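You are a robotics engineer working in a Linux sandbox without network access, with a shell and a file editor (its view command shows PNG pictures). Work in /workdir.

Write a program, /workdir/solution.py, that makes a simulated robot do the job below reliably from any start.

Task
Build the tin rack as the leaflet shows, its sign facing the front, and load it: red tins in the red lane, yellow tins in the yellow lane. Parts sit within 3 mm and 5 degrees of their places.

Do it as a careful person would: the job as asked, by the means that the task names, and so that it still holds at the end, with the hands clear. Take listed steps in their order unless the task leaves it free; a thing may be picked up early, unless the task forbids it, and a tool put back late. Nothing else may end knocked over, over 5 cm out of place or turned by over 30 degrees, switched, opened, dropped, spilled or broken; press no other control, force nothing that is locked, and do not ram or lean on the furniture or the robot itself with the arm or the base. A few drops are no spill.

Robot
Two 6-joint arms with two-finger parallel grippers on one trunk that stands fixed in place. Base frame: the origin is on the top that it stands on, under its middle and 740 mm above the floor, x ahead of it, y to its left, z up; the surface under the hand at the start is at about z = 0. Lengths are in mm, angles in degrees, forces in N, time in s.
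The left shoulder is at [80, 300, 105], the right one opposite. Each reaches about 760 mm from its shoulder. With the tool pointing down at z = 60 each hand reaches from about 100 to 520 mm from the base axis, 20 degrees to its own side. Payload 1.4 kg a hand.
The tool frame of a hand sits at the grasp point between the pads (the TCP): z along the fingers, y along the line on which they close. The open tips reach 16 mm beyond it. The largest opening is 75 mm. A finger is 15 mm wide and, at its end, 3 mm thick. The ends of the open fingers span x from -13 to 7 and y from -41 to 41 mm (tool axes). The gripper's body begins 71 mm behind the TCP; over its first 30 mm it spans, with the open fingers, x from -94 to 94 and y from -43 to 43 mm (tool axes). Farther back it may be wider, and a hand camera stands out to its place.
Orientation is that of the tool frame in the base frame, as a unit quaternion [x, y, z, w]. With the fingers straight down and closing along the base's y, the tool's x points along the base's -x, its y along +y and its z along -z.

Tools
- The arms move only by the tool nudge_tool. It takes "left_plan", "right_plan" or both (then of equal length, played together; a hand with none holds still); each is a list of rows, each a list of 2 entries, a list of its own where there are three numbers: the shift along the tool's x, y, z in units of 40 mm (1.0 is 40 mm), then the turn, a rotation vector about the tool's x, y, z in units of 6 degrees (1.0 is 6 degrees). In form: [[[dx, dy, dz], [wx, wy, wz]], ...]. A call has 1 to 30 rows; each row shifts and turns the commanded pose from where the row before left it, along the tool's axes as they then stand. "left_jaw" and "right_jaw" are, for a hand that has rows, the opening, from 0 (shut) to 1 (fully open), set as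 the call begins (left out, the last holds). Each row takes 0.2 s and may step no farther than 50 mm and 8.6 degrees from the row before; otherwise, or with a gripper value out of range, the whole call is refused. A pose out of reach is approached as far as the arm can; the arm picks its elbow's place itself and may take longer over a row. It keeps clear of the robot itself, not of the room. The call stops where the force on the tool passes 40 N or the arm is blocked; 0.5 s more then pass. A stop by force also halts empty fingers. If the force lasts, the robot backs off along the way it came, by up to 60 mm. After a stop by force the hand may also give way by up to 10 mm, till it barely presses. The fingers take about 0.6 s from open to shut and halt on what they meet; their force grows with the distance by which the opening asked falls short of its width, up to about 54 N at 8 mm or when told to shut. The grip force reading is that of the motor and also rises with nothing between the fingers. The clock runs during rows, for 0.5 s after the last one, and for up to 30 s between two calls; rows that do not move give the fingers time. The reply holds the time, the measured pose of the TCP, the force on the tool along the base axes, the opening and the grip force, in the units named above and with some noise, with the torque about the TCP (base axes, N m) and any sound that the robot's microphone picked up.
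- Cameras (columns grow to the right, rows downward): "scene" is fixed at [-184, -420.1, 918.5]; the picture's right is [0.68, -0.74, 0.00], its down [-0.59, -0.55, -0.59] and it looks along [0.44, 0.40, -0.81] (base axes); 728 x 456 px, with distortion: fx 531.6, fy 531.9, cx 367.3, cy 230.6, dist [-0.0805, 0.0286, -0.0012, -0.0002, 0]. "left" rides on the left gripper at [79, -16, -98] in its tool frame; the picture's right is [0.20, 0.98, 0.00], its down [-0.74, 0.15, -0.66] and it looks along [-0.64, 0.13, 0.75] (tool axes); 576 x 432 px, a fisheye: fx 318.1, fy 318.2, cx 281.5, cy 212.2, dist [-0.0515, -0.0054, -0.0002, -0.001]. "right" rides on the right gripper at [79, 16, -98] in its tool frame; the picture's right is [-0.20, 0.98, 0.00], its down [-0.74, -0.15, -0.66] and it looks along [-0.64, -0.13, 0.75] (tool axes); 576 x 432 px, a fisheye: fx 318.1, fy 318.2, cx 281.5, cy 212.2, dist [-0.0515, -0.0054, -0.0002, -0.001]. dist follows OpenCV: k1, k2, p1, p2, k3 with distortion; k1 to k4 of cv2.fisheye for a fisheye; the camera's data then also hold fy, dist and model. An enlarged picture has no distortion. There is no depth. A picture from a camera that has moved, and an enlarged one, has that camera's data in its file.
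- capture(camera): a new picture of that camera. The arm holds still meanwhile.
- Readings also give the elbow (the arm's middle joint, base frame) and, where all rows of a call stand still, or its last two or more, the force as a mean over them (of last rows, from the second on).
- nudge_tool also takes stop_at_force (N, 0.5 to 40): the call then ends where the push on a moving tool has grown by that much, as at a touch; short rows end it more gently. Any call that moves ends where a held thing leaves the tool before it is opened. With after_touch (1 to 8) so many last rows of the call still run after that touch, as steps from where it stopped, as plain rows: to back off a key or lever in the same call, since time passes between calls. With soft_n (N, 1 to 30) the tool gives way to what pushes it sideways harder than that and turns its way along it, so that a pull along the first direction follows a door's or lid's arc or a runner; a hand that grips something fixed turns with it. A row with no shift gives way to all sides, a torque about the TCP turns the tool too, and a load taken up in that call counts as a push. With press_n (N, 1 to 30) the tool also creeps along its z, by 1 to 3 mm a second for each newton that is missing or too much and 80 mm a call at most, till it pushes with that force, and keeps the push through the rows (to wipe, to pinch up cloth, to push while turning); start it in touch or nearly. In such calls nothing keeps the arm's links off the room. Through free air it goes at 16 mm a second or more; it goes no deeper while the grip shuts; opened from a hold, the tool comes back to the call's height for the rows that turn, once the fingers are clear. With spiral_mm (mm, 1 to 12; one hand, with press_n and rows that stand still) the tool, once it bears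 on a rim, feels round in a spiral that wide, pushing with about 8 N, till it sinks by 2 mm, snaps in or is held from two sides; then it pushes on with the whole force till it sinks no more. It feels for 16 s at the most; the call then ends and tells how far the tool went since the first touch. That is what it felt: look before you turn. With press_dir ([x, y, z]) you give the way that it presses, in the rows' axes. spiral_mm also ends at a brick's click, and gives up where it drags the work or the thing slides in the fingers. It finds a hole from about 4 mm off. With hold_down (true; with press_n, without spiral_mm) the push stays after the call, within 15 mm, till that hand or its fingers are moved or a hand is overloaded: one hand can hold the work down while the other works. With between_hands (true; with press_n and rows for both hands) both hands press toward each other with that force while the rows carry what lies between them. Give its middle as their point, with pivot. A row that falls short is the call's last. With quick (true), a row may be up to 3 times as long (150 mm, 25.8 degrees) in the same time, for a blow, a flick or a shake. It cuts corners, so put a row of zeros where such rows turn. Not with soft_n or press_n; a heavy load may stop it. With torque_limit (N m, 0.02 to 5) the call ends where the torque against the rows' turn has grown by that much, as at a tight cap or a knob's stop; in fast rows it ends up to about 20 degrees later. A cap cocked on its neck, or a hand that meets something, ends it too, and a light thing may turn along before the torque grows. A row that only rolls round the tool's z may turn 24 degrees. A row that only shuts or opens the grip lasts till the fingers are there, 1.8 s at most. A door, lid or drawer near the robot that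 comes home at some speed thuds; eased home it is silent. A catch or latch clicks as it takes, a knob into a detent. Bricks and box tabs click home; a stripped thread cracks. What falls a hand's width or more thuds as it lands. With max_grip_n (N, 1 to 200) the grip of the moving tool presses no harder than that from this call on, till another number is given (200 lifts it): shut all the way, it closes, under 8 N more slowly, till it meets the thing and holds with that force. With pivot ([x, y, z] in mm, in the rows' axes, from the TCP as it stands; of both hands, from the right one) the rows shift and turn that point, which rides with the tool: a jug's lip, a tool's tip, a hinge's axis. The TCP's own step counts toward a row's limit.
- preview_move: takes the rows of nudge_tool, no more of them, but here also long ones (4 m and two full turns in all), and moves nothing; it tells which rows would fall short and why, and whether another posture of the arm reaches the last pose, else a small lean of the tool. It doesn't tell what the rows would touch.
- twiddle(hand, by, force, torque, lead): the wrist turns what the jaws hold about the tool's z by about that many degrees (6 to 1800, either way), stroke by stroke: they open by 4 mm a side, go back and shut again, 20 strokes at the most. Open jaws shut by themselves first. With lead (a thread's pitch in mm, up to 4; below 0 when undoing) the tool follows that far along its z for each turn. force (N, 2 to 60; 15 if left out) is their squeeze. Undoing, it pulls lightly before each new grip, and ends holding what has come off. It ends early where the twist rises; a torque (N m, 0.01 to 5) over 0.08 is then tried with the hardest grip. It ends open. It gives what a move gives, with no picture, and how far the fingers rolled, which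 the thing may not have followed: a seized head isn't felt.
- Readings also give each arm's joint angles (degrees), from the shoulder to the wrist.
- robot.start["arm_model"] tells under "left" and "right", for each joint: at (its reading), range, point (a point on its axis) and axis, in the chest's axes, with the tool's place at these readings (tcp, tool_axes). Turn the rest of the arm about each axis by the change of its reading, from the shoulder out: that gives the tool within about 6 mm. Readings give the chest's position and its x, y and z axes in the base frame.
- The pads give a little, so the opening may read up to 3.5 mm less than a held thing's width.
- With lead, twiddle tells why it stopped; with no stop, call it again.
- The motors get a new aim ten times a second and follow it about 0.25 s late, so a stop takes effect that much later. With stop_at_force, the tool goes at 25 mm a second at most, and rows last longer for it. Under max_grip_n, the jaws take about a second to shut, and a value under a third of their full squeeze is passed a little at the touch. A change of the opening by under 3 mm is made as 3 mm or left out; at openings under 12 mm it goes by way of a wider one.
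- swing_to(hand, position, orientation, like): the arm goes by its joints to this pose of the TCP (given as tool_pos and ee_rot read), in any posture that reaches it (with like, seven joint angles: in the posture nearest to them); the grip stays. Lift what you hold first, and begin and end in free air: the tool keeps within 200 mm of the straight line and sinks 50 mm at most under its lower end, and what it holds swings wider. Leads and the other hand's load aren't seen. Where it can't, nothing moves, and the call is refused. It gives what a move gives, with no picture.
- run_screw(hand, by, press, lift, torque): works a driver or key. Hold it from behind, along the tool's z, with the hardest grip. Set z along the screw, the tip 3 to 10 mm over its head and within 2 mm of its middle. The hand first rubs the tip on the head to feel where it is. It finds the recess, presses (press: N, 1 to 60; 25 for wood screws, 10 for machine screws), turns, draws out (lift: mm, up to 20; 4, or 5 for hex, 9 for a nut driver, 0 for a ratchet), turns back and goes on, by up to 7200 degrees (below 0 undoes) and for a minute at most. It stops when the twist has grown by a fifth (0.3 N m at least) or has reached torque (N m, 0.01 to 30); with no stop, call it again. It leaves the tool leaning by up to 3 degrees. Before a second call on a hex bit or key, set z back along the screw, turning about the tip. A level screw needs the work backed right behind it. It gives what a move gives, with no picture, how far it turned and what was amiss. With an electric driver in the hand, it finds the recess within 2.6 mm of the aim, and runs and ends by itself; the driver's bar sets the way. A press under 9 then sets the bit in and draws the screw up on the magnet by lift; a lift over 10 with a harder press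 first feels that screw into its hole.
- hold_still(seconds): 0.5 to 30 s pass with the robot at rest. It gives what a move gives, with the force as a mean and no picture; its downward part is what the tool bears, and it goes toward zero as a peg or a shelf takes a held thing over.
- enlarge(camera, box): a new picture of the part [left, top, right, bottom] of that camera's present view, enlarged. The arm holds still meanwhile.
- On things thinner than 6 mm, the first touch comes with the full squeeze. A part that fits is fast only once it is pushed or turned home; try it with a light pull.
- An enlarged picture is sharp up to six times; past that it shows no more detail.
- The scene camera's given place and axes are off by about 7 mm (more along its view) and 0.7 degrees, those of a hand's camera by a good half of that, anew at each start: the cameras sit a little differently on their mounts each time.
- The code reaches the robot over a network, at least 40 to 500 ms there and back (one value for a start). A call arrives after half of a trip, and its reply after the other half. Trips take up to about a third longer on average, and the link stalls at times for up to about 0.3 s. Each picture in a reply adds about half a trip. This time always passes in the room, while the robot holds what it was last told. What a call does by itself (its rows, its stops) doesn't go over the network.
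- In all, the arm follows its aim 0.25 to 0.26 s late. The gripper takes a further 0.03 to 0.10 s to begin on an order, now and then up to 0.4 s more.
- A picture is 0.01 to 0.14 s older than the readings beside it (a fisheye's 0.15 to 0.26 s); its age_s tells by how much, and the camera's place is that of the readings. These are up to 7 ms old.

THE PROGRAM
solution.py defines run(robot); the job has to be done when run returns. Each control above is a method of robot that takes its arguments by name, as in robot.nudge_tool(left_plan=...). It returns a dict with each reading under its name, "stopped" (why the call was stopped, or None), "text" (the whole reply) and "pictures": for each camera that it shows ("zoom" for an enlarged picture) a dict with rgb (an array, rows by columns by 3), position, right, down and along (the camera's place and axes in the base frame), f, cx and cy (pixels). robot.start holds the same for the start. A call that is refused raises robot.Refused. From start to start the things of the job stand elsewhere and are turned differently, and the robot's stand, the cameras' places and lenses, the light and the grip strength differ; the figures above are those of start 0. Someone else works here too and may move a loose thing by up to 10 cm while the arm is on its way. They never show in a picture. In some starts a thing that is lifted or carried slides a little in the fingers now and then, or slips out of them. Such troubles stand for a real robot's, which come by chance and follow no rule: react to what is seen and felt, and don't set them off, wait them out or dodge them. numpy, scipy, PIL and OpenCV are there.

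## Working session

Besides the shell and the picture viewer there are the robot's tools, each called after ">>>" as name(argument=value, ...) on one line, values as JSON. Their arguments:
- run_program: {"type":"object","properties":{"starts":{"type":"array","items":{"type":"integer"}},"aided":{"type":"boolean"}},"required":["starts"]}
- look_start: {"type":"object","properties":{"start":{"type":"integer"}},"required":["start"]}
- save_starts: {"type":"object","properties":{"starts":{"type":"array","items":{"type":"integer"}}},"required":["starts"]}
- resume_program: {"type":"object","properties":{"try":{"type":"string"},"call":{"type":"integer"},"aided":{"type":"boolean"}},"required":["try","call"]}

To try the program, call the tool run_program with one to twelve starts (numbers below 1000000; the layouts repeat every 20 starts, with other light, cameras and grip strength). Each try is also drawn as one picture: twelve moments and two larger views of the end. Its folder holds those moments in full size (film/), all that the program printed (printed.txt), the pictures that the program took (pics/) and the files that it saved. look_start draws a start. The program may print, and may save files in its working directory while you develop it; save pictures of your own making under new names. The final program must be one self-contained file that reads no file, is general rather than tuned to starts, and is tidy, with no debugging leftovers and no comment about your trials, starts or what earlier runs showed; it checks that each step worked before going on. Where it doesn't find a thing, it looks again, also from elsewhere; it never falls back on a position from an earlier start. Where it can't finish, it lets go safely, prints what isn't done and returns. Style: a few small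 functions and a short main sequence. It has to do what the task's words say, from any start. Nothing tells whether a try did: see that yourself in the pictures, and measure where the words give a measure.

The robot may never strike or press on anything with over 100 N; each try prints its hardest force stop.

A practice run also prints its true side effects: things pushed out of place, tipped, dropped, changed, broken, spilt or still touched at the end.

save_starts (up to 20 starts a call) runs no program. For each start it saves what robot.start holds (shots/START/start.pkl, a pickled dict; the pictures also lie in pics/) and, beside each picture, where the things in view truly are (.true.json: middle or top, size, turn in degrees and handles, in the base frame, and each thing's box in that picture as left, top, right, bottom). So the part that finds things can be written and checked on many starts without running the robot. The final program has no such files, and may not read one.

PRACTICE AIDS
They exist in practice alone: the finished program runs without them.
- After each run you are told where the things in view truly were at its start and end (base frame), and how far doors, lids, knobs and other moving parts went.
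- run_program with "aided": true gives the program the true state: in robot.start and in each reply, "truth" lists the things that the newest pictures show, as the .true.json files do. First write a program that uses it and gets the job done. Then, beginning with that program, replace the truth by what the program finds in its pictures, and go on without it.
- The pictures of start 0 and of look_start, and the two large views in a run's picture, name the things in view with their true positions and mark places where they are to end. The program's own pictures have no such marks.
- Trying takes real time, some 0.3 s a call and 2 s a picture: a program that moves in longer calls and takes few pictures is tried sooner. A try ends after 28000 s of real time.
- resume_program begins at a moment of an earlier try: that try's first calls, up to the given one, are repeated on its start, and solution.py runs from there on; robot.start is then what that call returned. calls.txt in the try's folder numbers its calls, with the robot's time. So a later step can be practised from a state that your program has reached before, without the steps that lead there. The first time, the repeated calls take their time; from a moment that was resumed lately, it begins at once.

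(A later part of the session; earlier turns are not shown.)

```bash
cd /workdir; cat src/a_geom.py src/b_shapes.py
```

```text
from collections import namedtuple
from contextlib import suppress
from functools import lru_cache, partial
from itertools import islice, product

import cv2
import numpy as np
from scipy.linalg import block_diag, eigh
from scipy.sparse.csgraph import dijkstra
from scipy.spatial import ConvexHull
from scipy.spatial.distance import cdist
from scipy.spatial.transform import Rotation as Rot

X, Y, Z = np.eye(3)


def shift(x=0.0, y=0.0, z=0.0):
    T = np.eye(4)
    T[:3, 3] = x, y, z
    return T


def turn(axis, degrees):
    T = np.eye(4)
    T[:3, :3] = cv2.Rodrigues(np.radians(degrees) * np.asarray(axis, float))[0]
    return T


def pose_of(v):
    """Pose from [x, y, z in mm, rotation vector in degrees]."""
    return shift(*v[:3]) @ turn(v[3:6], 1.0)


def vector_of(T):
    return np.r_[T[:3, 3], Rot.from_matrix(T[:3, :3]).as_rotvec(degrees=True)]


def inv(T):
    return np.linalg.inv(T)


def apply(T, points):
    return np.asarray(points, float) @ T[:3, :3].T + T[:3, 3]


def heading(T):
    return np.degrees(np.arctan2(T[1, 0], T[0, 0]))


def wrap(degrees):
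    return (degrees + 180.0) % 360.0 - 180.0


def blend(A, B, s):
    """The pose a share s of the way from A to B."""
    return A @ pose_of(s * vector_of(inv(A) @ B))


DOWN = turn(Y, 180)
SHOULDER = {"left": np.array([60.0, 300.0, 105.0]), "right": np.array([60.0, -300.0, 105.0])}
SHOULDER_OUT, UPPER_ARM, FOREARM, FOREARM_BEND, WRIST = 20.0, 264.05, 252.2, 13.75, 74.0
HAND = np.array([44.0, 0.0, 166.3])
LIMITS = np.array([[-140, 140], [-88, 118], [28, 175], [-88, 88], [-88, 88], [-118, 118]], float)


def links(side, q):
    """The frames after each joint; the last is the tool's."""
    steps = [shift(*SHOULDER[side]) @ turn(Z, q[0]),
             shift(x=SHOULDER_OUT) @ turn(Y, q[1]),
             shift(z=UPPER_ARM) @ turn(Y, q[2] - FOREARM_BEND),
             shift(z=FOREARM) @ turn(Y, q[3] + FOREARM_BEND - 180),
             shift(z=-WRIST) @ turn(X, q[4]),
             turn(Z, q[5]) @ DOWN @ shift(*HAND)]
    for i in range(1, 6):
        steps[i] = steps[i - 1] @ steps[i]
    return steps


def tool_at(side, q):
    return links(side, q)[-1]


def joints_for(side, T):
    """Joint angles that give the tool pose T, and the degrees left to the nearest limit."""
    w = apply(T, -HAND) - SHOULDER[side]
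    yaw = np.degrees(np.arctan2(w[1], w[0]))
    M = turn(Z, -yaw) @ T @ DOWN
    pitch, roll = np.arctan2(M[0, 2], M[2, 2]), np.arcsin(np.clip(-M[1, 2], -1, 1))
    spin = np.arctan2(M[1, 0], M[1, 1])
    r = np.hypot(w[0], w[1]) + WRIST * np.sin(pitch) - SHOULDER_OUT
    h = w[2] + WRIST * np.cos(pitch)
    c = (r * r + h * h - UPPER_ARM ** 2 - FOREARM ** 2) / (2 * UPPER_ARM * FOREARM)
    bend = np.arccos(np.clip(c, -1, 1))
    lean = np.arctan2(r, h) - np.arctan2(FOREARM * np.sin(bend), UPPER_ARM + FOREARM * np.cos(bend))
    lean, bend, pitch, roll, spin = np.degrees([lean, bend, pitch, roll, spin])
    q = np.array([yaw, lean, bend + FOREARM_BEND, pitch + 180 - lean - bend - FOREARM_BEND, roll, spin])
    return q, room_of(q)


def room_of(q):
    return min((q - LIMITS[:, 0]).min(), (LIMITS[:, 1] - q).min())


# ---------------------------------------------------------------- shapes of the parts

def hull(points):
    """The bounding planes (outward normal, offset) of the convex solid round the points."""
    return np.unique(ConvexHull(points).equations.round(5), axis=0)


def corners(xs, ys, zs):
    return np.array([(x, y, z) for x in xs for y in ys for z in zs], float)


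def dots(a, b, step):
    n = max(1, int(np.linalg.norm(np.subtract(b, a)) / step))
    return a + (np.arange(n)[:, None] + 0.5) / n * np.subtract(b, a)


class Shape:
    """A thing in its own frame: x along its length, z up.

    edges: rows of point, direction and the normals of the two faces that meet there, each as long
    as its face is wide. solids: convex pieces. rim: points for keeping clear.
    """

    def __init__(self, name, colour=None):
        self.name, self.colour, self.painted, self.round, self.thickness = name, colour, False, False, 0.0
        self.edges, self.solids, self.rim = np.zeros((0, 12)), [], np.zeros((0, 3))

    def edge(self, a, b, face, other, step=3.0):
        along = np.subtract(b, a) / np.linalg.norm(np.subtract(b, a))
        self.edges = np.vstack([self.edges] + [np.r_[p, along, face, other] for p in dots(a, b, step)])

    def outline(self, x0, x1, y0, y1, z):
        ring = [(x0, y0, z), (x1, y0, z), (x1, y1, z), (x0, y1, z)]
        for a, b in zip(ring, ring[1:] + ring[:1]):
            self.edge(a, b, 99 * Z, 99 * Z, 4.0)

    def solid(self, points):
        self.solids.append(hull(points))
        self.rim = np.vstack([self.rim, points])
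        return self

    def foot(self, length, inset):
        """The tapered lowest millimetres of a part that goes into the base. Its edges count only as outlines."""
        signs = np.array([(-1, -1, 0), (1, -1, 0), (1, 1, 0), (-1, 1, 0)])
        upper = signs * (length / 2, self.thickness / 2, 0) + FOOT * Z
        lower = upper - signs * (*inset, 0) - FOOT * Z
        for i, out in enumerate((-X, -Y, X, Y)):
            taper = (FOOT * out - inset[i % 2] * Z) / 99
            self.edge(upper[i - 1], upper[i], 9 * out, taper)
            self.edge(lower[i - 1], lower[i], -Z, taper)
        return self.solid(np.vstack([upper, lower]))

    def add(self, other, at):
        self.edges = np.vstack([self.edges, other.edges + np.r_[at, np.zeros(9)]])
        self.solids += [planes @ shift(*-np.array(at)) for planes in other.solids]
        self.rim = np.vstack([self.rim, other.rim + at])


def prism(name, colour, profile, thickness, pieces):
    """A board cut to an anticlockwise profile in x and z; pieces are convex parts of that profile."""
    shape, half = Shape(name, colour), thickness / 2 * Y
    shape.painted, shape.thickness = colour != "cream", thickness
    ring = np.array([(x, 0, z) for x, z in profile], float)
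    sides = np.roll(ring, -1, 0) - ring
    faces = np.cross(Y, sides)
    for i, (a, side, face) in enumerate(zip(ring, sides, faces)):
        if np.linalg.norm(side) > 5 and not a[2] == a[2] + side[2] == FOOT:
            for s in (-1, 1):
                shape.edge(a + s * half, a + side + s * half, 25 * s * Y, face * thickness / np.linalg.norm(face))
        if a[2] != FOOT and np.cross(sides[i - 1], side)[1] < -0.5 * np.linalg.norm(side) * np.linalg.norm(sides[i - 1]):
            shape.edge(a - 0.8 * half, a + 0.8 * half, faces[i - 1], face, 2.0)
        shape.rim = np.vstack([shape.rim, dots(a - half, a + side - half, 20), dots(a + half, a + side + half, 20)])
    for piece in pieces:
        shape.solid([(x, y, z) for x, z in piece for y in (-half[1], half[1])])
    return shape


def notch(x, mouth, depth):
    """A notch with a lead-in, run through from +x to -x when it is cut downward (depth below 0)."""
    s = -np.sign(depth)
    side = [(5.3, mouth), (3.45, mouth - s * 4), (3.45, mouth + depth)]
    return [(x + s * w, z) for w, z in side] + [(x - s * w, z) for w, z in side[::-1]]


def box2(x0, x1, z0, z1):
    return [(x0, z0), (x1, z0), (x1, z1), (x0, z1)]


def base_shape():
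    shape = Shape("base", "blue").solid(corners((-100, 100), (-122, 122), (0, TOP)))
    shape.thickness = PITCH - 35.4
    shape.rim = np.vstack([corners((-100, 100), np.linspace(-122, 122, 13), (0, TOP)), corners(range(-80, 81, 20), (-122, 122), (0, TOP))])
    shape.outline(-100, 100, -122.2, 122, TOP)
    shape.outline(-70.6, 70.6, SIGN_Y - 1.8, SIGN_Y + 1.8, TOP)
    for x in (-PITCH, 0, PITCH):
        shape.outline(x - 3.4, x + 3.4, WALL_Y - 85.9, WALL_Y + 85.9, TOP)
    for x in (-PITCH / 2, PITCH / 2):
        shape.outline(x - 17.7, x + 17.7, RAMP_Y - 76.7, RAMP_Y + 76.7, TOP)
        shape.outline(x - 30.2, x + 30.2, -102.9, -76.5, TOP)
    return shape


def wall_shape():
    profile = ([(-85, FOOT), (85, FOOT), (85, TAB), (105, TAB), (105, HIGH)] + notch(NOTCH, HIGH, -12) + [(74, HIGH), (-66, LOW)]
               + notch(-NOTCH, LOW, -12) + [(-105, LOW), (-105, TAB), (-85, TAB)])
    pieces = [box2(-85, 85, FOOT, TAB + 1), box2(-105, 105, TAB, LOW), [(-66, LOW), (105, LOW - 1), (105, HIGH), (74, HIGH)]]
    return prism("wall", "wood", profile, 6, pieces).foot(170, (1.5, 1.5))


def bar_shape():
    notches = [point for x in (-PITCH, 0, PITCH) for point in notch(x, 0, 16)]
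    return prism("cross bar", "green", [(-98, 0)] + notches + [(98, 0), (98, 36), (-98, 36)], 6, [box2(-98, 98, 0, 36)])


def sign_shape():
    return prism("sign", "cream", box2(-70, 70, FOOT, 36), 3, [box2(-70, 70, FOOT, 36)]).foot(140, (1.5, 0.7))


def ramp_shape():
    profile = [(-76, FOOT), (76, FOOT), (76, RAMP_HIGH), (-76, RAMP_LOW)]
    return prism("ramp", "brown", profile, 34, [profile]).foot(152, (1.5, 1.5))


def tin_shape(colour):
    """A tin about its middle; its edges are those of the paper label."""
    shape = Shape(colour + " tin", colour)
    shape.painted, shape.round, shape.thickness = True, True, 2 * TIN_R
    out = [np.array([0, np.cos(a), np.sin(a)]) for a in np.radians(np.arange(0, 360, 7.5))]
    for before, n, after in zip(np.roll(out, 1, 0), out, np.roll(out, -1, 0)):
        shape.edge(LABEL_R * n - LABEL * X, LABEL_R * n + LABEL * X, (before + n) / 99, (n + after) / 99)
        for s in (-1, 1):
            shape.edge(LABEL_R * n + s * LABEL * X, LABEL_R * after + s * LABEL * X, 8 * n, 8 * n)
    return shape.solid([LABEL_R * n + x * X for n in out[::3] for x in (-35, 35)])


def board_shape(loaded):
    """The parts board with its rails, bare or with the six plates standing in them."""
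    shape = Shape("parts board", "green").solid(corners((-140, 140), (-135, 135), (0, BOARD)))
    shape.outline(-140, 140, -135, 135, BOARD)
    for plate, y in PLATES:
        shape.solid(corners((-60, 60), (y - 8, y + 8), (0, BOARD + (20 if plate is WALL else 12))))
        if loaded:
            shape.add(plate, (0, y, BOARD))
    return shape


@lru_cache(None)
def hand_shape(opening):
    """The gripper in the tool frame; its edges are the fingers' outlines."""
    shape = Shape("hand")
    for s in (-1, 1):
        front = [(x, s * (opening / 2 + t), z) for x, t, z in FINGER_FRONT]
        back = [(x, s * (opening / 2 + 0.7), z) for x, z in FINGER_BACK]
        for line in (front, back):
            for a, b in zip(line, line[1:]):
                shape.edge(a, b, 0 * Z, 0 * Z, 2.5)
        cuts = [corners((x, 7), (s * opening / 2, s * (opening / 2 + t)), [z]) for x, t, z in FINGER_CUTS]
        for a, b in zip(cuts, cuts[1:]):
            shape.solid(np.vstack([a, (a + b) / 2, b]))
    shape.solid(corners((-86, -40, 8), (-50, -25, 0, 25, 50), (-68, -110)))
    shape.rim = np.vstack([shape.rim, CAMERA_BOX, corners((-80, -8), (-35, 35), (-150, -200))])
    return shape


TOP, BOARD, PITCH, WALL_Y, RAMP_Y, SIGN_Y = 21.0, 9.0, 80.0, 9.5, 5.5, -111.85
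FOOT, TAB, LOW, HIGH, NOTCH = 3.0, 9.3, 59.2, 83.0, 92.0
RAMP_LOW, RAMP_HIGH, TIN_R, LABEL_R, LABEL = 16.0, 32.0, 26.5, 26.0, 32.0
FINGER_FRONT = [(6.07, 3.56, 12), (6.32, 4.8, 4), (6.58, 6.18, -5), (6.83, 7.7, -14), (7.08, 11.25, -23),
                (7.33, 14.72, -32), (7.59, 18.21, -41), (7.84, 21.69, -50)]
FINGER_BACK = [(-9.52, 12), (-14.87, 6), (-19.75, 0), (-25.05, -8), (-30.44, -16), (-37.53, -26)]
FINGER_CUTS = [(-7, 3, 16), (-20, 5.5, 0), (-29, 7.7, -14), (-48, 18, -40), (-80, 25, -68)]
CAMERA_BOX = corners((65, 95), (-30, 0, 30), (-84, -112))
BASE, WALL, BAR, SIGN, RAMP = base_shape(), wall_shape(), bar_shape(), sign_shape(), ramp_shape()
TINS = {colour: tin_shape(colour) for colour in ("red", "yellow")}
PLATES = [(SIGN, -115), (BAR, -69), (BAR, -23), (WALL, 23), (WALL, 69), (WALL, 115)]
KIT, BARE_BOARD = board_shape(True), board_shape(False)
```

```bash
cd /workdir; cat src/c_vision.py src/d_world.py
```

```text
# ---------------------------------------------------------------- pictures and edges

def sample(image, uv):
    uv = uv.astype(np.float32)
    return cv2.remap(image, uv[..., 0], uv[..., 1], cv2.INTER_LINEAR, borderMode=cv2.BORDER_REPLICATE)


COLOURS = {"blue": [(-1, 1, 0.06), (0, 1, -0.14)], "green": [(-1, 0, 0.12), (0, -1, 0.16)],
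           "red": [(1, 0.7, 0.36)], "yellow": [(-1.5, -1, 0.42), (1, 0, 0.0)],
           "brown": [(1, 0.45, 0.12), (0, -1, 0.26), (-1, -0.7, -0.3)], "wood": [(0, -1, 0.24), (1, 0, 0.02), (0, 1, -1.2)],
           "cream": [(1, 0, -0.08), (-1, 0, -0.35), (0, 1, -0.5), (0, -1, 0.0)]}


def likeness(rgb, colour):
    """From 0 to 1, how well pixels lie within a colour's bounds on log red over green and log blue over green."""
    r, g, b = np.moveaxis(np.log(rgb + 2), -1, 0)
    inside = np.min([u * (r - g) + v * (b - g) - bound for u, v, bound in COLOURS[colour]], 0)
    return np.clip(inside / 0.08 + 0.5, 0, 1)


class Picture:
    """A picture of a hand camera, whole (fisheye) or enlarged (no distortion)."""

    def __init__(self, data):
        self.image = cv2.GaussianBlur(data["rgb"].astype(np.float32), (0, 0), 0.7)
        self.f, self.centre = np.array([data["f"], data.get("fy", data["f"])]), np.array([data["cx"], data["cy"]])
        self.dist = data["dist"] if data.get("model") == "fisheye" else None
        self.pose = shift(*data["position"])
        self.pose[:3, :3] = Rot.from_matrix(np.c_[data["right"], data["down"], data["along"]]).as_matrix()

    def project(self, points):
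        r = np.hypot(points[..., 0], points[..., 1]) + 1e-9
        a = np.minimum(np.arctan2(r, points[..., 2]), 1.4)
        radius = np.tan(a) if self.dist is None else a * np.polyval(np.r_[self.dist[::-1], 1], a * a)
        return points[..., :2] * (radius / r)[..., None] * self.f + self.centre

    def shows(self, points):
        uv = self.project(points)
        inside = (uv > 4).all(-1) & (uv < np.array(self.image.shape[1::-1]) - 5).all(-1)
        return inside & (points[..., 2] > 0.54 * np.linalg.norm(points, axis=-1))


def hidden(points, solids):
    """Which points, in the camera's frame, lie behind one of the solids: (pose, planes, margin) each."""
    covered = np.zeros(len(points), bool)
    for T, planes, margin in solids:
        normals = planes[:, :3] @ T[:3, :3].T
        at_lens = planes[:, 3] - normals @ T[:3, 3] - margin
        slope = points @ normals.T + 1e-12
        reach = -at_lens / slope
        covered |= np.where(slope < 0, reach, 0).max(1) < np.minimum(np.where(slope > 0, reach, 1).min(1), 1)
    return covered


def facing_edges(picture, shape, M):
    """The edge samples that would show if nothing were in the way, with the shape at M in the camera's frame."""
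    edges = shape.edges
    to_lens = inv(M)[:3, 3] - edges[:, :3]
    scale = picture.f[0] / (to_lens ** 2).sum(1)
    a, b = (to_lens * edges[:, 6:9]).sum(1) * scale, (to_lens * edges[:, 9:]).sum(1) * scale
    edges = edges[(a * b <= 0) | (np.minimum(a, b) > 3)]
    own = [] if shape.name == "hand" else [(M, planes, -0.4) for planes in shape.solids]
    return edges[~hidden(apply(M, edges[:, :3]), own)]


def seen_edges(picture, shape, M, solids):
    edges = facing_edges(picture, shape, M)
    edges = edges[picture.shows(apply(M, edges[:, :3]))]
    return edges[~hidden(apply(M, edges[:, :3]), solids)]


def edge_motion(picture, M, edges):
    """Each edge sample's pixel, the way along and across it, and how a small move of the shape shifts it across."""
    points = apply(M, edges[:, :3])
    uv = picture.project(points)
    G = np.stack([picture.project(points + 0.1 * M[:3, i]) - uv for i in range(3)], -1) * 10
    along = np.einsum("nij,nj->ni", G, edges[:, 3:6])
    along /= np.linalg.norm(along, axis=1, keepdims=True) + 1e-9
    across = along[:, ::-1] * [-1, 1]
    g = np.einsum("ni,nij->nj", across, G)
    return uv, along, across, np.c_[g, np.radians(np.cross(edges[:, :3], g))]


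def edge_profiles(picture, shape, M, edges, reach, step):
    """Contrast across each edge sample, counting only where the shape's colour is on the inner side."""
    uv, along, across, J = edge_motion(picture, M, edges)
    offsets = np.arange(-reach - step, reach + 1.1 * step, step)
    line = uv[:, None] + offsets[:, None] * across[:, None]
    colours = sum(sample(picture.image, line + a * along[:, None]) for a in (-1.5, 0, 1.5)) / 3
    contrast = np.linalg.norm(colours[:, 2:] - colours[:, :-2], axis=2) / (2 * step)
    if shape.painted:
        to_lens, faces = inv(M)[:3, 3] - edges[:, :3], (edges[:, 6:9], edges[:, 9:])
        outline = (to_lens * faces[0]).sum(1) * (to_lens * faces[1]).sum(1) < 0
        outward = (J[:, :3] * sum(n / np.linalg.norm(n, axis=1, keepdims=True) for n in faces)).sum(1) * outline
        before, after = (likeness(sample(picture.image, line[:, 1:-1] + d * across[:, None]), shape.colour) for d in (-2, 2))
        contrast *= 0.1 + 0.9 * np.maximum(before * (outward >= 0)[:, None], after * (outward <= 0)[:, None])
    return offsets[1:-1], contrast, J


def search_pose(picture, shape, guess, cov, solids, rng):
    """The pose with the most contrast along the shape's edges, among ever closer random draws."""
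    M, root, W = guess, np.linalg.cholesky(cov), inv(cov)
    for _ in range(6):
        edges = seen_edges(picture, shape, M, solids)
        edges = edges[::len(edges) // 250 + 1]
        if len(edges) < 8:
            break
        _, contrast, J = edge_profiles(picture, shape, M, edges, 60, 1.0)
        spread = np.sqrt(((J @ root) ** 2).sum(1).mean())
        if spread < 0.5:
            break
        blur = np.clip(spread / 4, 0.7, 4)
        gain = cv2.GaussianBlur(contrast / (contrast + 8), (1, 2 * int(3 * blur) + 1)[::-1], blur)
        gain -= cv2.blur(gain, (2 * int(4 * blur) + 5, 1))
        draws = np.vstack([np.zeros(6), rng.standard_normal((3000, 6)) @ root.T])
        score = gain[np.arange(len(J)), np.clip(np.rint(draws @ J.T).astype(int) + 60, 0, 120)].mean(1)
        total = draws + vector_of(inv(guess) @ M)
        M = M @ pose_of(draws[np.argmax(score - 0.002 / blur * ((total @ W) * total).sum(1))])
        root = root @ np.linalg.cholesky(inv(np.eye(6) + root.T @ J.T @ J @ root / len(J) / (0.3 * spread) ** 2))
    return M


Fit = namedtuple("Fit", "pose information gradient share support count cover")


def refine_pose(picture, shape, M, guess, cov, solids):
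    """Robust least squares from the shape's edges to the nearest edges of the picture."""
    W = inv(cov)
    for reach in (4, 3, 2, 2):
        edges = seen_edges(picture, shape, M, solids)
        if len(edges) < 8:
            return Fit(guess, np.zeros((6, 6)), np.zeros(6), 0.0, 0.0, 0, 0.0)
        offsets, contrast, J = edge_profiles(picture, shape, M, edges, reach + 1, 0.5)
        inner = contrast[:, 1:-1]
        peaks = inner * (inner >= contrast[:, :-2]) * (inner >= contrast[:, 2:])
        k = (peaks * np.exp(-0.5 * (offsets[1:-1] / reach) ** 2)).argmax(1) + 1
        a, b, c = (contrast[np.arange(len(k)), k + i] for i in (-1, 0, 1))
        found = offsets[k] + np.clip(0.25 * (a - c) / np.minimum(a - 2 * b + c, -1e-6), -0.5, 0.5)
        strength = b / (b + 8) * (peaks.max(1) > 2.5)
        step, start = np.zeros(6), vector_of(inv(guess) @ M)
        for _ in range(6):
            w = strength / (1 + ((found - J @ step) / (0.25 * reach + 0.1)) ** 2) ** 2 / EDGE_NOISE ** 2
            H = J.T @ (J * w[:, None])
            step = np.linalg.solve(H + W, J.T @ (w * found) - W @ start)
        M = M @ pose_of(step)
    error = found - J @ step
    hits = (abs(error) < max(1, 0.3 * np.median(np.linalg.norm(J[:, :3], axis=1)))) & (strength > 0)
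    floor = 1.5 * np.mean(J[:, :3] ** 2) * np.eye(6)
    support = eigh(J[hits].T @ J[hits] + floor, J.T @ J + floor, eigvals_only=True)[0]
    return Fit(M, H, J.T @ (w * error), hits.mean(), support, len(edges), len(edges) / len(facing_edges(picture, shape, M)))


def merit(fit):
    return (2 * fit.share + fit.support) / 3 * fit.cover ** 0.3


def sound(fit, least):
    return fit.count >= 20 and fit.share >= least and (fit.support >= 0.3 or fit.share >= 0.95)


def fit_shape(picture, shape, guess, cov, solids):
    """The best of several fits; with a wide doubt they set out from poses drawn at random."""
    rng, fits = np.random.default_rng(0), [refine_pose(picture, shape, guess, guess, cov, solids)]
    wide = np.trace(cov[3:, 3:]) > 100
    while len(fits) < 2 or len(fits) < (24 if wide else 5) and max(min(fit.share, fit.support + 0.3) for fit in fits) < 0.86:
        start = guess @ pose_of(rng.multivariate_normal(np.zeros(6), cov)) if wide and len(fits) > 1 else guess
        found = search_pose(picture, shape, start, cov * (0.3 if wide else 1), solids, rng)
        fits.append(refine_pose(picture, shape, found, guess, cov, solids))
    return max(fits, key=merit)


def sightings(picture, camera, solids, colour, patches, level):
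    """Places and headings, best first, where rectangles (y, length, width) at a height stand out in a colour."""
    xs, ys = np.arange(60, 740, 4), np.arange(-640, 700, 4)
    points = apply(inv(camera), corners(xs, ys, [level]))
    likely = likeness(sample(picture.image, picture.project(points).reshape(len(xs), -1, 2)), colour)
    clear = (picture.shows(points) & ~hidden(points, solids)).reshape(likely.shape)
    view, near = np.where(clear, likely, 0.25).astype(np.float32), corners(*[np.arange(-180, 181, 4)] * 2, [0])
    scores = []
    for yaw in range(0, 180, 5):
        x, y, _ = apply(turn(Z, -yaw), near).T.reshape(3, 91, 91)
        outside = np.min([np.maximum(abs(x) - length / 2, abs(y - at) - width / 2) for at, length, width in patches], 0)
        inner, ring = outside <= 0, (outside > 5) & (outside < 18)
        scores.append(cv2.filter2D(view, -1, inner / inner.sum() - ring / ring.sum()))
    best, yaws, found = np.max(scores, 0), 5 * np.argmax(scores, 0), []
    while best.max() > 0.25 and len(found) < 6:
        i, j = np.unravel_index(best.argmax(), best.shape)
        found.append(shift(xs[i], ys[j]) @ turn(Z, yaws[i, j]))
        x, y, _ = abs(apply(inv(found[-1]), corners(xs, ys, [0])).T.reshape(3, *best.shape))
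        best[(x < 0.7 * patches[0][1]) & (y < max(0.7 * patches[0][2], 20))] = 0
    return found


EDGE_NOISE = 0.8


# ---------------------------------------------------------------- what is known of arms and parts

class World:
    """One Kalman filter over the arms' errors and the poses of the parts."""

    def __init__(self, robot):
        self.robot, self.x, self.P, self.parts = robot, np.zeros(0), np.zeros((0, 0)), []
        self.left, self.right = Arm(self, "left"), Arm(self, "right")
        self.arms, self.surroundings = (self.left, self.right), standing_things()

    def unknowns(self, sigmas):
        index = len(self.x) + np.arange(len(sigmas))
        self.x, self.P = np.r_[self.x, np.zeros(len(sigmas))], block_diag(self.P, np.diag(np.square(sigmas)))
        return index

    def forget(self, index, keep, sigmas):
        """Keep only a share of what is known of some unknowns, and add new doubt."""
        keep = np.broadcast_to(keep, len(index))
        self.x[index] *= keep
        self.P[index] *= keep[:, None]
        self.P[:, index] *= keep
        self.P[index, index] += np.square(sigmas)

    def linearise(self, relation, index, x):
        M = relation(x)
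        J = np.zeros((6, len(x)))
        for i in index:
            J[:, i] = vector_of(inv(M) @ relation(x + 0.01 * (np.arange(len(x)) == i))) * 100
        return M, J

    def relation(self, eye, thing):
        return (lambda x: inv(eye.camera(x)) @ thing.pose(x)), np.unique(np.r_[eye.chain(), eye.mount_error, thing.chain()])

    def expect(self, eye, thing):
        """The pose of a thing in a hand camera's frame, and its covariance."""
        M, J = self.linearise(*self.relation(eye, thing), self.x)
        return M, J @ self.P @ J.T + 1e-4 * np.eye(6)

    def learn(self, eye, thing, fit):
        damp = inv(np.eye(6) + fit.information @ FIT_FLOOR)
        H, g, x = damp @ fit.information, damp @ fit.gradient, self.x
        for _ in range(3):
            M, J = self.linearise(*self.relation(eye, thing), x)
            K = self.P @ J.T @ inv(np.eye(6) + H @ J @ self.P @ J.T)
            x = self.x + K @ (g - H @ (vector_of(inv(fit.pose) @ M) - J @ (x - self.x)))
        P = self.P - K @ H @ J @ self.P
        self.x, self.P = x, (P + P.T) / 2

    def blockers(self, eye, thing):
        """The solids that may hide a thing from a camera, in that camera's frame."""
        to_camera = inv(eye.camera())
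        others = [other for other in self.parts + list(self.arms) if other is not thing and other.known]
        margins = [1.5 if other in self.arms else 0.0 if other.shape is BASE else 0.8 for other in others]
        poses = [to_camera @ other.pose() for other in others]
        solids = [(T, planes, m) for other, T, m in zip(others, poses, margins) for planes in other.shape.solids]
        return solids + [(to_camera, planes, 0.0) for planes in limbs(eye.other.side, eye.other.q + eye.other.errors())]

    def measure(self, eye, picture, thing):
        return fit_shape(picture, thing.shape, *self.expect(eye, thing), self.blockers(eye, thing))

    def see(self, eye, picture, thing, least=0.6, doubts=()):
        """Fit a thing in a picture and learn from it. If it isn't where expected, allow each of the doubts in turn."""
        before = self.P.copy()
        for sigmas in (None,) + tuple(doubts):
            if sigmas is not None:
                thing.doubt(sigmas)
            guess, cov = self.expect(eye, thing)
            fit = self.measure(eye, picture, thing)
            off = vector_of(inv(guess) @ fit.pose)
            if sound(fit, least) and off @ inv(cov + FIT_FLOOR * 9) @ off < 30:
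                self.learn(eye, thing, fit)
                return True
            least = max(least, 0.72)
        self.P = before
        return False


FIT_FLOOR = np.diag([0.1, 0.1, 0.1, 0.04, 0.04, 0.04]) ** 2


class Part:
    """A thing of the job. Its pose is kept relative to what carries it: the table, the base or a hand."""

    def __init__(self, world, shape):
        self.world, self.shape, self.known, self.parent, self.anchor = world, shape, False, None, np.eye(4)
        self.error = world.unknowns(np.ones(6))
        world.parts.append(self)

    def chain(self):
        return np.r_[self.error, self.parent.chain()] if self.parent else self.error

    def pose(self, x=None):
        x = self.world.x if x is None else x
        return (self.parent.pose(x) if self.parent else np.eye(4)) @ self.anchor @ pose_of(x[self.error])

    def put(self, T, sigmas, parent=None):
        """Start afresh from the pose T in the robot's frame."""
        self.known, self.parent, self.anchor = True, parent, inv(parent.pose()) @ T if parent else T
        self.world.forget(self.error, 0, sigmas)

    def doubt(self, sigmas):
        self.world.forget(self.error, 1, sigmas)
```

```bash
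cd /workdir; cat src/e_arm.py src/f_plan.py
```

```text
class Mishap(Exception):
    """A step did not go as planned."""


class Arm:
    """An arm with its gripper and camera. Poses are true ones: the joints' errors are allowed for."""
    known = True

    def __init__(self, world, side):
        self.world, self.side, self.q = world, side, None
        self.offset = world.unknowns([1.5, 1.5, 1.5, 1.5, 1.5, 3.5])
        self.play = world.unknowns(PLAY)
        self.mount_error = world.unknowns([2.5, 2.5, 4.5, 0.3, 0.3, 0.3])
        self.note(world.robot.start)
        self.park = self.aim = self.sent = self.q
        self.sag, self.friction, self.way = np.zeros((3, 6))
        self.lens = Picture(world.robot.start["pictures"][side])
        self.mount = inv(tool_at(side, self.q)) @ self.lens.pose

    @property
    def other(self):
        return next(arm for arm in self.world.arms if arm is not self)

    @property
    def load(self):
        return next((part for part in self.world.parts if part.parent is self), None)

    def load_points(self):
        """Points on what the hand holds, in the tool's frame."""
        return apply(inv(self.pose()) @ self.load.pose(), self.load.shape.rim) if self.load else np.zeros((0, 3))

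    def note(self, reply):
        T = shift(*reply[self.side + "_tool_pos"])
        T[:3, :3] = Rot.from_quat(reply[self.side + "_ee_rot"]).as_matrix()
        self.moved_to(T)
        self.opening = reply[self.side + "_finger_gap"]
        self.shape = hand_shape(round(self.opening * 2) / 2)

    def moved_to(self, reading):
        q = joints_for(self.side, reading)[0]
        if self.q is not None:
            travel = np.maximum(abs(q - self.q) - 0.1, 0)
            keep = np.exp(-travel / 15)
            self.world.forget(self.play, keep, np.hypot(PLAY * np.sqrt(1 - keep ** 2), 0.5 * np.minimum(travel, PLAY)))
        self.q = q

    def chain(self):
        return np.r_[self.offset, self.play]

    def errors(self, x=None):
        x = self.world.x if x is None else x
        return x[self.offset] + x[self.play]

    def pose(self, x=None):
        return tool_at(self.side, self.q + self.errors(x))

    def camera(self, x=None):
        x = self.world.x if x is None else x
        return self.pose(x) @ self.mount @ pose_of(x[self.mount_error])

    def joints(self, T):
        """The readings at which the tool truly has the pose T."""
        return joints_for(self.side, T)[0] - self.errors()

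    def nearest(self, T):
        """The same; but where the wrist can't bend that far the tool leans outward, and out of reach it comes nearer."""
        for _ in range(60):
            q = self.joints(T)
            at, outward = shift(*T[:3, 3]), turn(Z, q[0])
            if q[2] < LIMITS[2, 0] + 2:
                T = shift(*-(0.3 + 0.25 * (LIMITS[2, 0] + 2 - q[2])) * outward[:3, 0]) @ T
            elif q[3] > LIMITS[3, 1] - 2.9:
                T = at @ turn(outward[:3, 1], 0.4 * (LIMITS[3, 1] - 3 - q[3])) @ inv(at) @ T
            else:
                break
        return np.clip(q, LIMITS[:, 0] + 2, LIMITS[:, 1] - 2)

    def rows(self, path):
        """The rows that take the command through a list of joint readings."""
        poses = [tool_at(self.side, q) for q in [self.sent] + path]
        steps = [vector_of(inv(a) @ b) for a, b in zip(poses, poses[1:])]
        return [[(v[:3] / 40).tolist(), (v[3:] / 6).tolist()] for v in steps]

    def follow(self, path, opening=None, touching=False):
        """Run through a list of joint readings, one row each, with the joints' sag and friction made up for."""
        jaw = {} if opening is None else {self.side + "_jaw": opening / 75}
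        for i in range(0, len(path), 30):
            commands = []
            for q in path[i:i + 30]:
                self.way, self.aim = np.where(abs(q - self.aim) > 0.03, np.sign(q - self.aim), self.way), q
                commands.append(np.clip(q + self.sag + self.friction * self.way, LIMITS[:, 0] + 1, LIMITS[:, 1] - 1))
            reply = self.world.robot.nudge_tool(**{self.side + "_plan": self.rows(commands)}, **jaw)
            for arm in self.world.arms:
                arm.note(reply)
            self.sent = commands[-1]
            if reply["stopped"] or abs(self.q - self.aim).max() > 5:
                log("SYNC", reply["text"], self.aim, self.q)
                self.aim, self.sent, self.sag = self.q, self.q, np.zeros(6)
                raise Mishap(reply["stopped"] or "the arm fell short of its aim")
            if not touching:
                self.sag = np.clip(self.sag + 0.7 * (self.aim - self.q), -3, 3)

    def feel_friction(self):
        """Turn all joints a little to and fro and see how far they trail."""
        start, lags = self.aim, []
        for way in (1, -1, 1, -1):
            self.follow([start + 1.5 * way * np.array([1, -1, 1, 1, 1, 1])] * 2, touching=True)
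            lags.append((self.aim - self.q) * self.way)
        self.friction = np.clip(0.85 * np.mean(lags, 0), 0, 1)
        log("friction", self.friction)

    def stations(self, route):
        path = [self.aim]
        for q in route:
            path += stations(self.side, path[-1], q)
        return path[1:]

    def swing(self, route, **options):
        """Move by the joints through a list of joint readings."""
        self.follow(self.stations(route) + route[-1:], **options)

    def line(self, T, step=15.0, **options):
        """Move the tool straight to the pose T."""
        here = tool_at(self.side, self.aim + self.errors())
        n = int(np.linalg.norm(T[:3, 3] - here[:3, 3]) / step) + 1
        self.swing([self.nearest(blend(here, T, (i + 1) / n)) for i in range(n)], **options)

    def apart(self, a, b):
        """How far the load's places lie apart at two joint readings; height counts less."""
        off = apply(tool_at(self.side, a), self.load_points()) - apply(tool_at(self.side, b), self.load_points())
        return np.linalg.norm(off * (1, 1, 0.35), axis=1).max()

    def hover(self, goal):
        """Come down on the readings goal, each joint always from the same side, till the load is in place."""
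        away = self.nearest(shift(z=10) @ tool_at(self.side, goal + self.errors())) - goal
        away = np.where(abs(away) > abs(RUN_UP), away, np.where(abs(away) > 0.2, np.copysign(RUN_UP, away), RUN_UP))
        for within in (0.6, 0.8, 1.0, 1.2):
            self.swing([goal + away, goal + away, goal + away / 2, goal])
            log("hover", round(self.apart(self.q, goal), 2), self.q - goal)
            if self.apart(self.q, goal) < within:
                return

    def jaw(self, opening):
        """Open or shut the fingers with the arm at ease where it is."""
        self.aim, self.way = self.q, np.zeros(6)
        self.follow([self.q] * 3, opening, touching=True)

    def snap(self, points=None):
        """A picture; given points, one enlarged round them."""
        robot = self.world.robot
        if points is None:
            picture = Picture(robot.capture(camera=self.side)["pictures"][self.side])
        else:
            size = np.array(self.lens.image.shape[1::-1])
            uv = np.clip(self.lens.project(apply(inv(self.camera()), points)), 0, size)
            half = np.clip(np.ptp(uv, axis=0).max() / 2 + 10, 45, 170)
            middle = np.clip((uv.min(0) + uv.max(0)) / 2, half, size - half)
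            picture = Picture(robot.enlarge(camera=self.side, box=np.r_[middle - half, middle + half].tolist())["pictures"]["zoom"])
        self.moved_to(picture.pose @ inv(self.mount))
        return picture


PLAY = np.array([0.2, 0.25, 0.25, 0.2, 0.15, 0.2])
RUN_UP = np.array([0.8, -0.8, 0.8, 0.8, -1.3, 1.2])


def stations(side, a, b):
    """Joint readings from a (left out) to b, no more than 36 mm and 7.2 degrees apart at the tool."""
    n = 1
    while True:
        path = [a + (b - a) * i / n for i in range(n + 1)]
        poses = [tool_at(side, q) for q in path]
        moves = np.array([vector_of(inv(p) @ q) for p, q in zip(poses, poses[1:])])
        worst = max(np.linalg.norm(moves[:, :3], axis=1).max() / 36, np.linalg.norm(moves[:, 3:], axis=1).max() / 7.2)
        if worst <= 1:
            return path[1:]
        n = int(n * worst) + 1


# ---------------------------------------------------------------- keeping clear

class Obstacles:
    """All that an arm has to keep clear of, as convex solids in the robot's frame."""

    def __init__(self, arm, ignore=(), floor=0.0):
        world = arm.world
        solids = list(world.surroundings)
        if arm.other not in ignore:
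            solids += limbs(arm.other.side, arm.other.q + arm.other.errors()) + [hull(apply(arm.other.pose(), arm.other.shape.rim))]
        for part in world.parts:
            if part.known and part.parent is not arm and part not in ignore:
                to_part = inv(part.pose())
                solids += [planes @ to_part for planes in part.shape.solids]
        self.arm, self.planes, self.floor = arm, np.vstack(solids), floor
        self.starts = np.cumsum([0] + [len(planes) for planes in solids[:-1]])
        self.points = np.vstack([arm.shape.rim, arm.load_points()])

    def gap(self, T, points=None):
        """The least distance to an obstacle with the tool at T; below 0 inside one."""
        points = apply(T, self.points if points is None else points)
        outside = np.maximum.reduceat(self.planes[:, :3] @ points.T + self.planes[:, 3:], self.starts)
        return min(outside.min(), points[:, 2].min() - self.floor)

    def gap_at(self, q):
        return self.gap(tool_at(self.arm.side, q + self.arm.errors()))


def limbs(side, q):
    """Convex solids round an arm's links and its camera."""
    cube, frames = corners(*[(-38, 38)] * 3), links(side, q)
    joints = [T[:3, 3] for T in frames[1:5]] + [apply(frames[-1], (-HAND[0], 0, -140))]
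    return [hull(np.vstack([a + cube, b + cube])) for a, b in zip(joints, joints[1:])] + [hull(apply(frames[-1], CAMERA_BOX))]


def standing_things(leaflet=None):
    """The camera mast, the arms' feet and the leaflet, given by the middle of its foot.

    Till that is known, a slab covers all the parts too.
    """
    x, y, wide = (440, 60, 330) if leaflet is None else (*leaflet, 240)
    solids = [corners((-200, 35), (-60, 60), (0, 900)),
              corners((20, 105), (245, 355), (0, 150)), corners((20, 105), (-355, -245), (0, 150)),
              np.vstack([corners((x, 750), (y - wide, y + wide), [0]), corners((x + 160, 750), (y - wide, y + wide), [280])])]
    if leaflet is None:
        solids.append(corners((100, 700), (-600, 800), (0, 95)))
    return [hull(points) for points in solids]


def routes(arm, goal, clear):
    """Clear ways to the readings goal, the shortest first, through places drawn at random above the direct one."""
    rng, nodes = np.random.default_rng(1), [arm.q, goal]

    @lru_cache(None)
    def passable(i, j):
        return all(map(clear, rng.permutation(np.linspace(nodes[i], nodes[j], int(abs(nodes[j] - nodes[i]).max() / 2.5) + 2))))

    if passable(0, 1):
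        yield [goal]
    for size in np.linspace(0.15, 1, 120):
        q = arm.q + (goal - arm.q) * np.clip(rng.uniform(-0.4, 1.4), 0, 1)
        if rng.random() < 0.5:
            q = arm.nearest(shift(*size * rng.normal([0, 0, 100], 45)) @ tool_at(arm.side, q + arm.errors()))
        else:
            q = np.clip(q + size * rng.normal([0, -35, 20, 0, 0, 0], [6, 12, 22, 18, 8, 5]), LIMITS[:, 0] + 4, LIMITS[:, 1] - 4)
        if clear(q):
            nodes.append(q)
    lengths = cdist(nodes, nodes) + 10
    lengths[0, 1] = 0
    while True:
        before, way = dijkstra(lengths, indices=0, return_predecessors=True)[1], [1]
        while way[0] > 0:
            way.insert(0, before[way[0]])
        if way[0] < 0:
            return
        legs = sorted(zip(way, way[1:]), key=min)
        blocked = next((leg for leg in legs if not passable(*leg)), None)
        if not blocked:
            yield [nodes[i] for i in way[1:]]
        lengths[blocked or (slice(None), way[1])] = 0


def in_reach(arm, route):
    path = arm.stations(route)
    preview = arm.world.robot.preview_move(**{arm.side + "_plan": arm.rows(path[::-(len(path) // 30 + 1)][::-1])})
    if "fall short" in preview["text"]: log("PREVIEW", preview["text"])
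    return "fall short" not in preview["text"]


def travel(arm, goal, margin=25.0, **options):
    """Go by the joints to the readings goal, keeping clear by the margin except near both ends."""
    obstacles = Obstacles(arm)
    ends = [(tool_at(arm.side, q)[:3, 3], max(obstacles.gap_at(q), -3) - 2) for q in (arm.q, goal)]

    def clear(q, share):
        at = tool_at(arm.side, q)[:3, 3]
        return obstacles.gap_at(q) >= min([share * margin] + [gap + share * 0.15 * np.linalg.norm(at - end) for end, gap in ends])

    for share in (1, 0.6, 0.3):
        for route in islice(routes(arm, goal, partial(clear, share=share)), 4):
            if in_reach(arm, route):
                return arm.swing(route, **options)
    raise Mishap("there is no clear way")


def vantages(arm, point, distance, bearing, steep, spread=20.0, margin=30.0, aside=0.0):
    """Costs and joint readings, best first, from which the camera has the point in the free upper half of its picture."""
    rng, obstacles, options = np.random.default_rng(0), Obstacles(arm), []
    for _ in range(2000):
        slant, reach = rng.uniform(5, 65), distance * rng.uniform(0.7, 1.2)
        sight = shift(*point) @ turn(Z, bearing + rng.uniform(-spread, spread)) @ turn(Y, 180 - slant) @ turn(Z, rng.uniform(0, 180))
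        T = sight @ shift(z=-reach) @ turn(Y, rng.uniform(-aside, aside)) @ turn(X, -VIEW_ABOVE_AXIS) @ inv(arm.mount)
        q = arm.joints(T)
        if room_of(q) > 6 and np.linalg.norm(T[:2, 3] - SHOULDER[arm.side][:2]) > 190:
            cost = abs(slant - steep) / 30 + 3 * abs(reach / distance - 1) + np.linalg.norm(q - arm.q) / 200 + abs(q[4]) / 100
            options.append((cost, T, q))
    options.sort(key=lambda option: option[0])
    return ((cost, q) for cost, T, q in options if obstacles.gap(T) > margin)


VIEW_ABOVE_AXIS = 19.0
```

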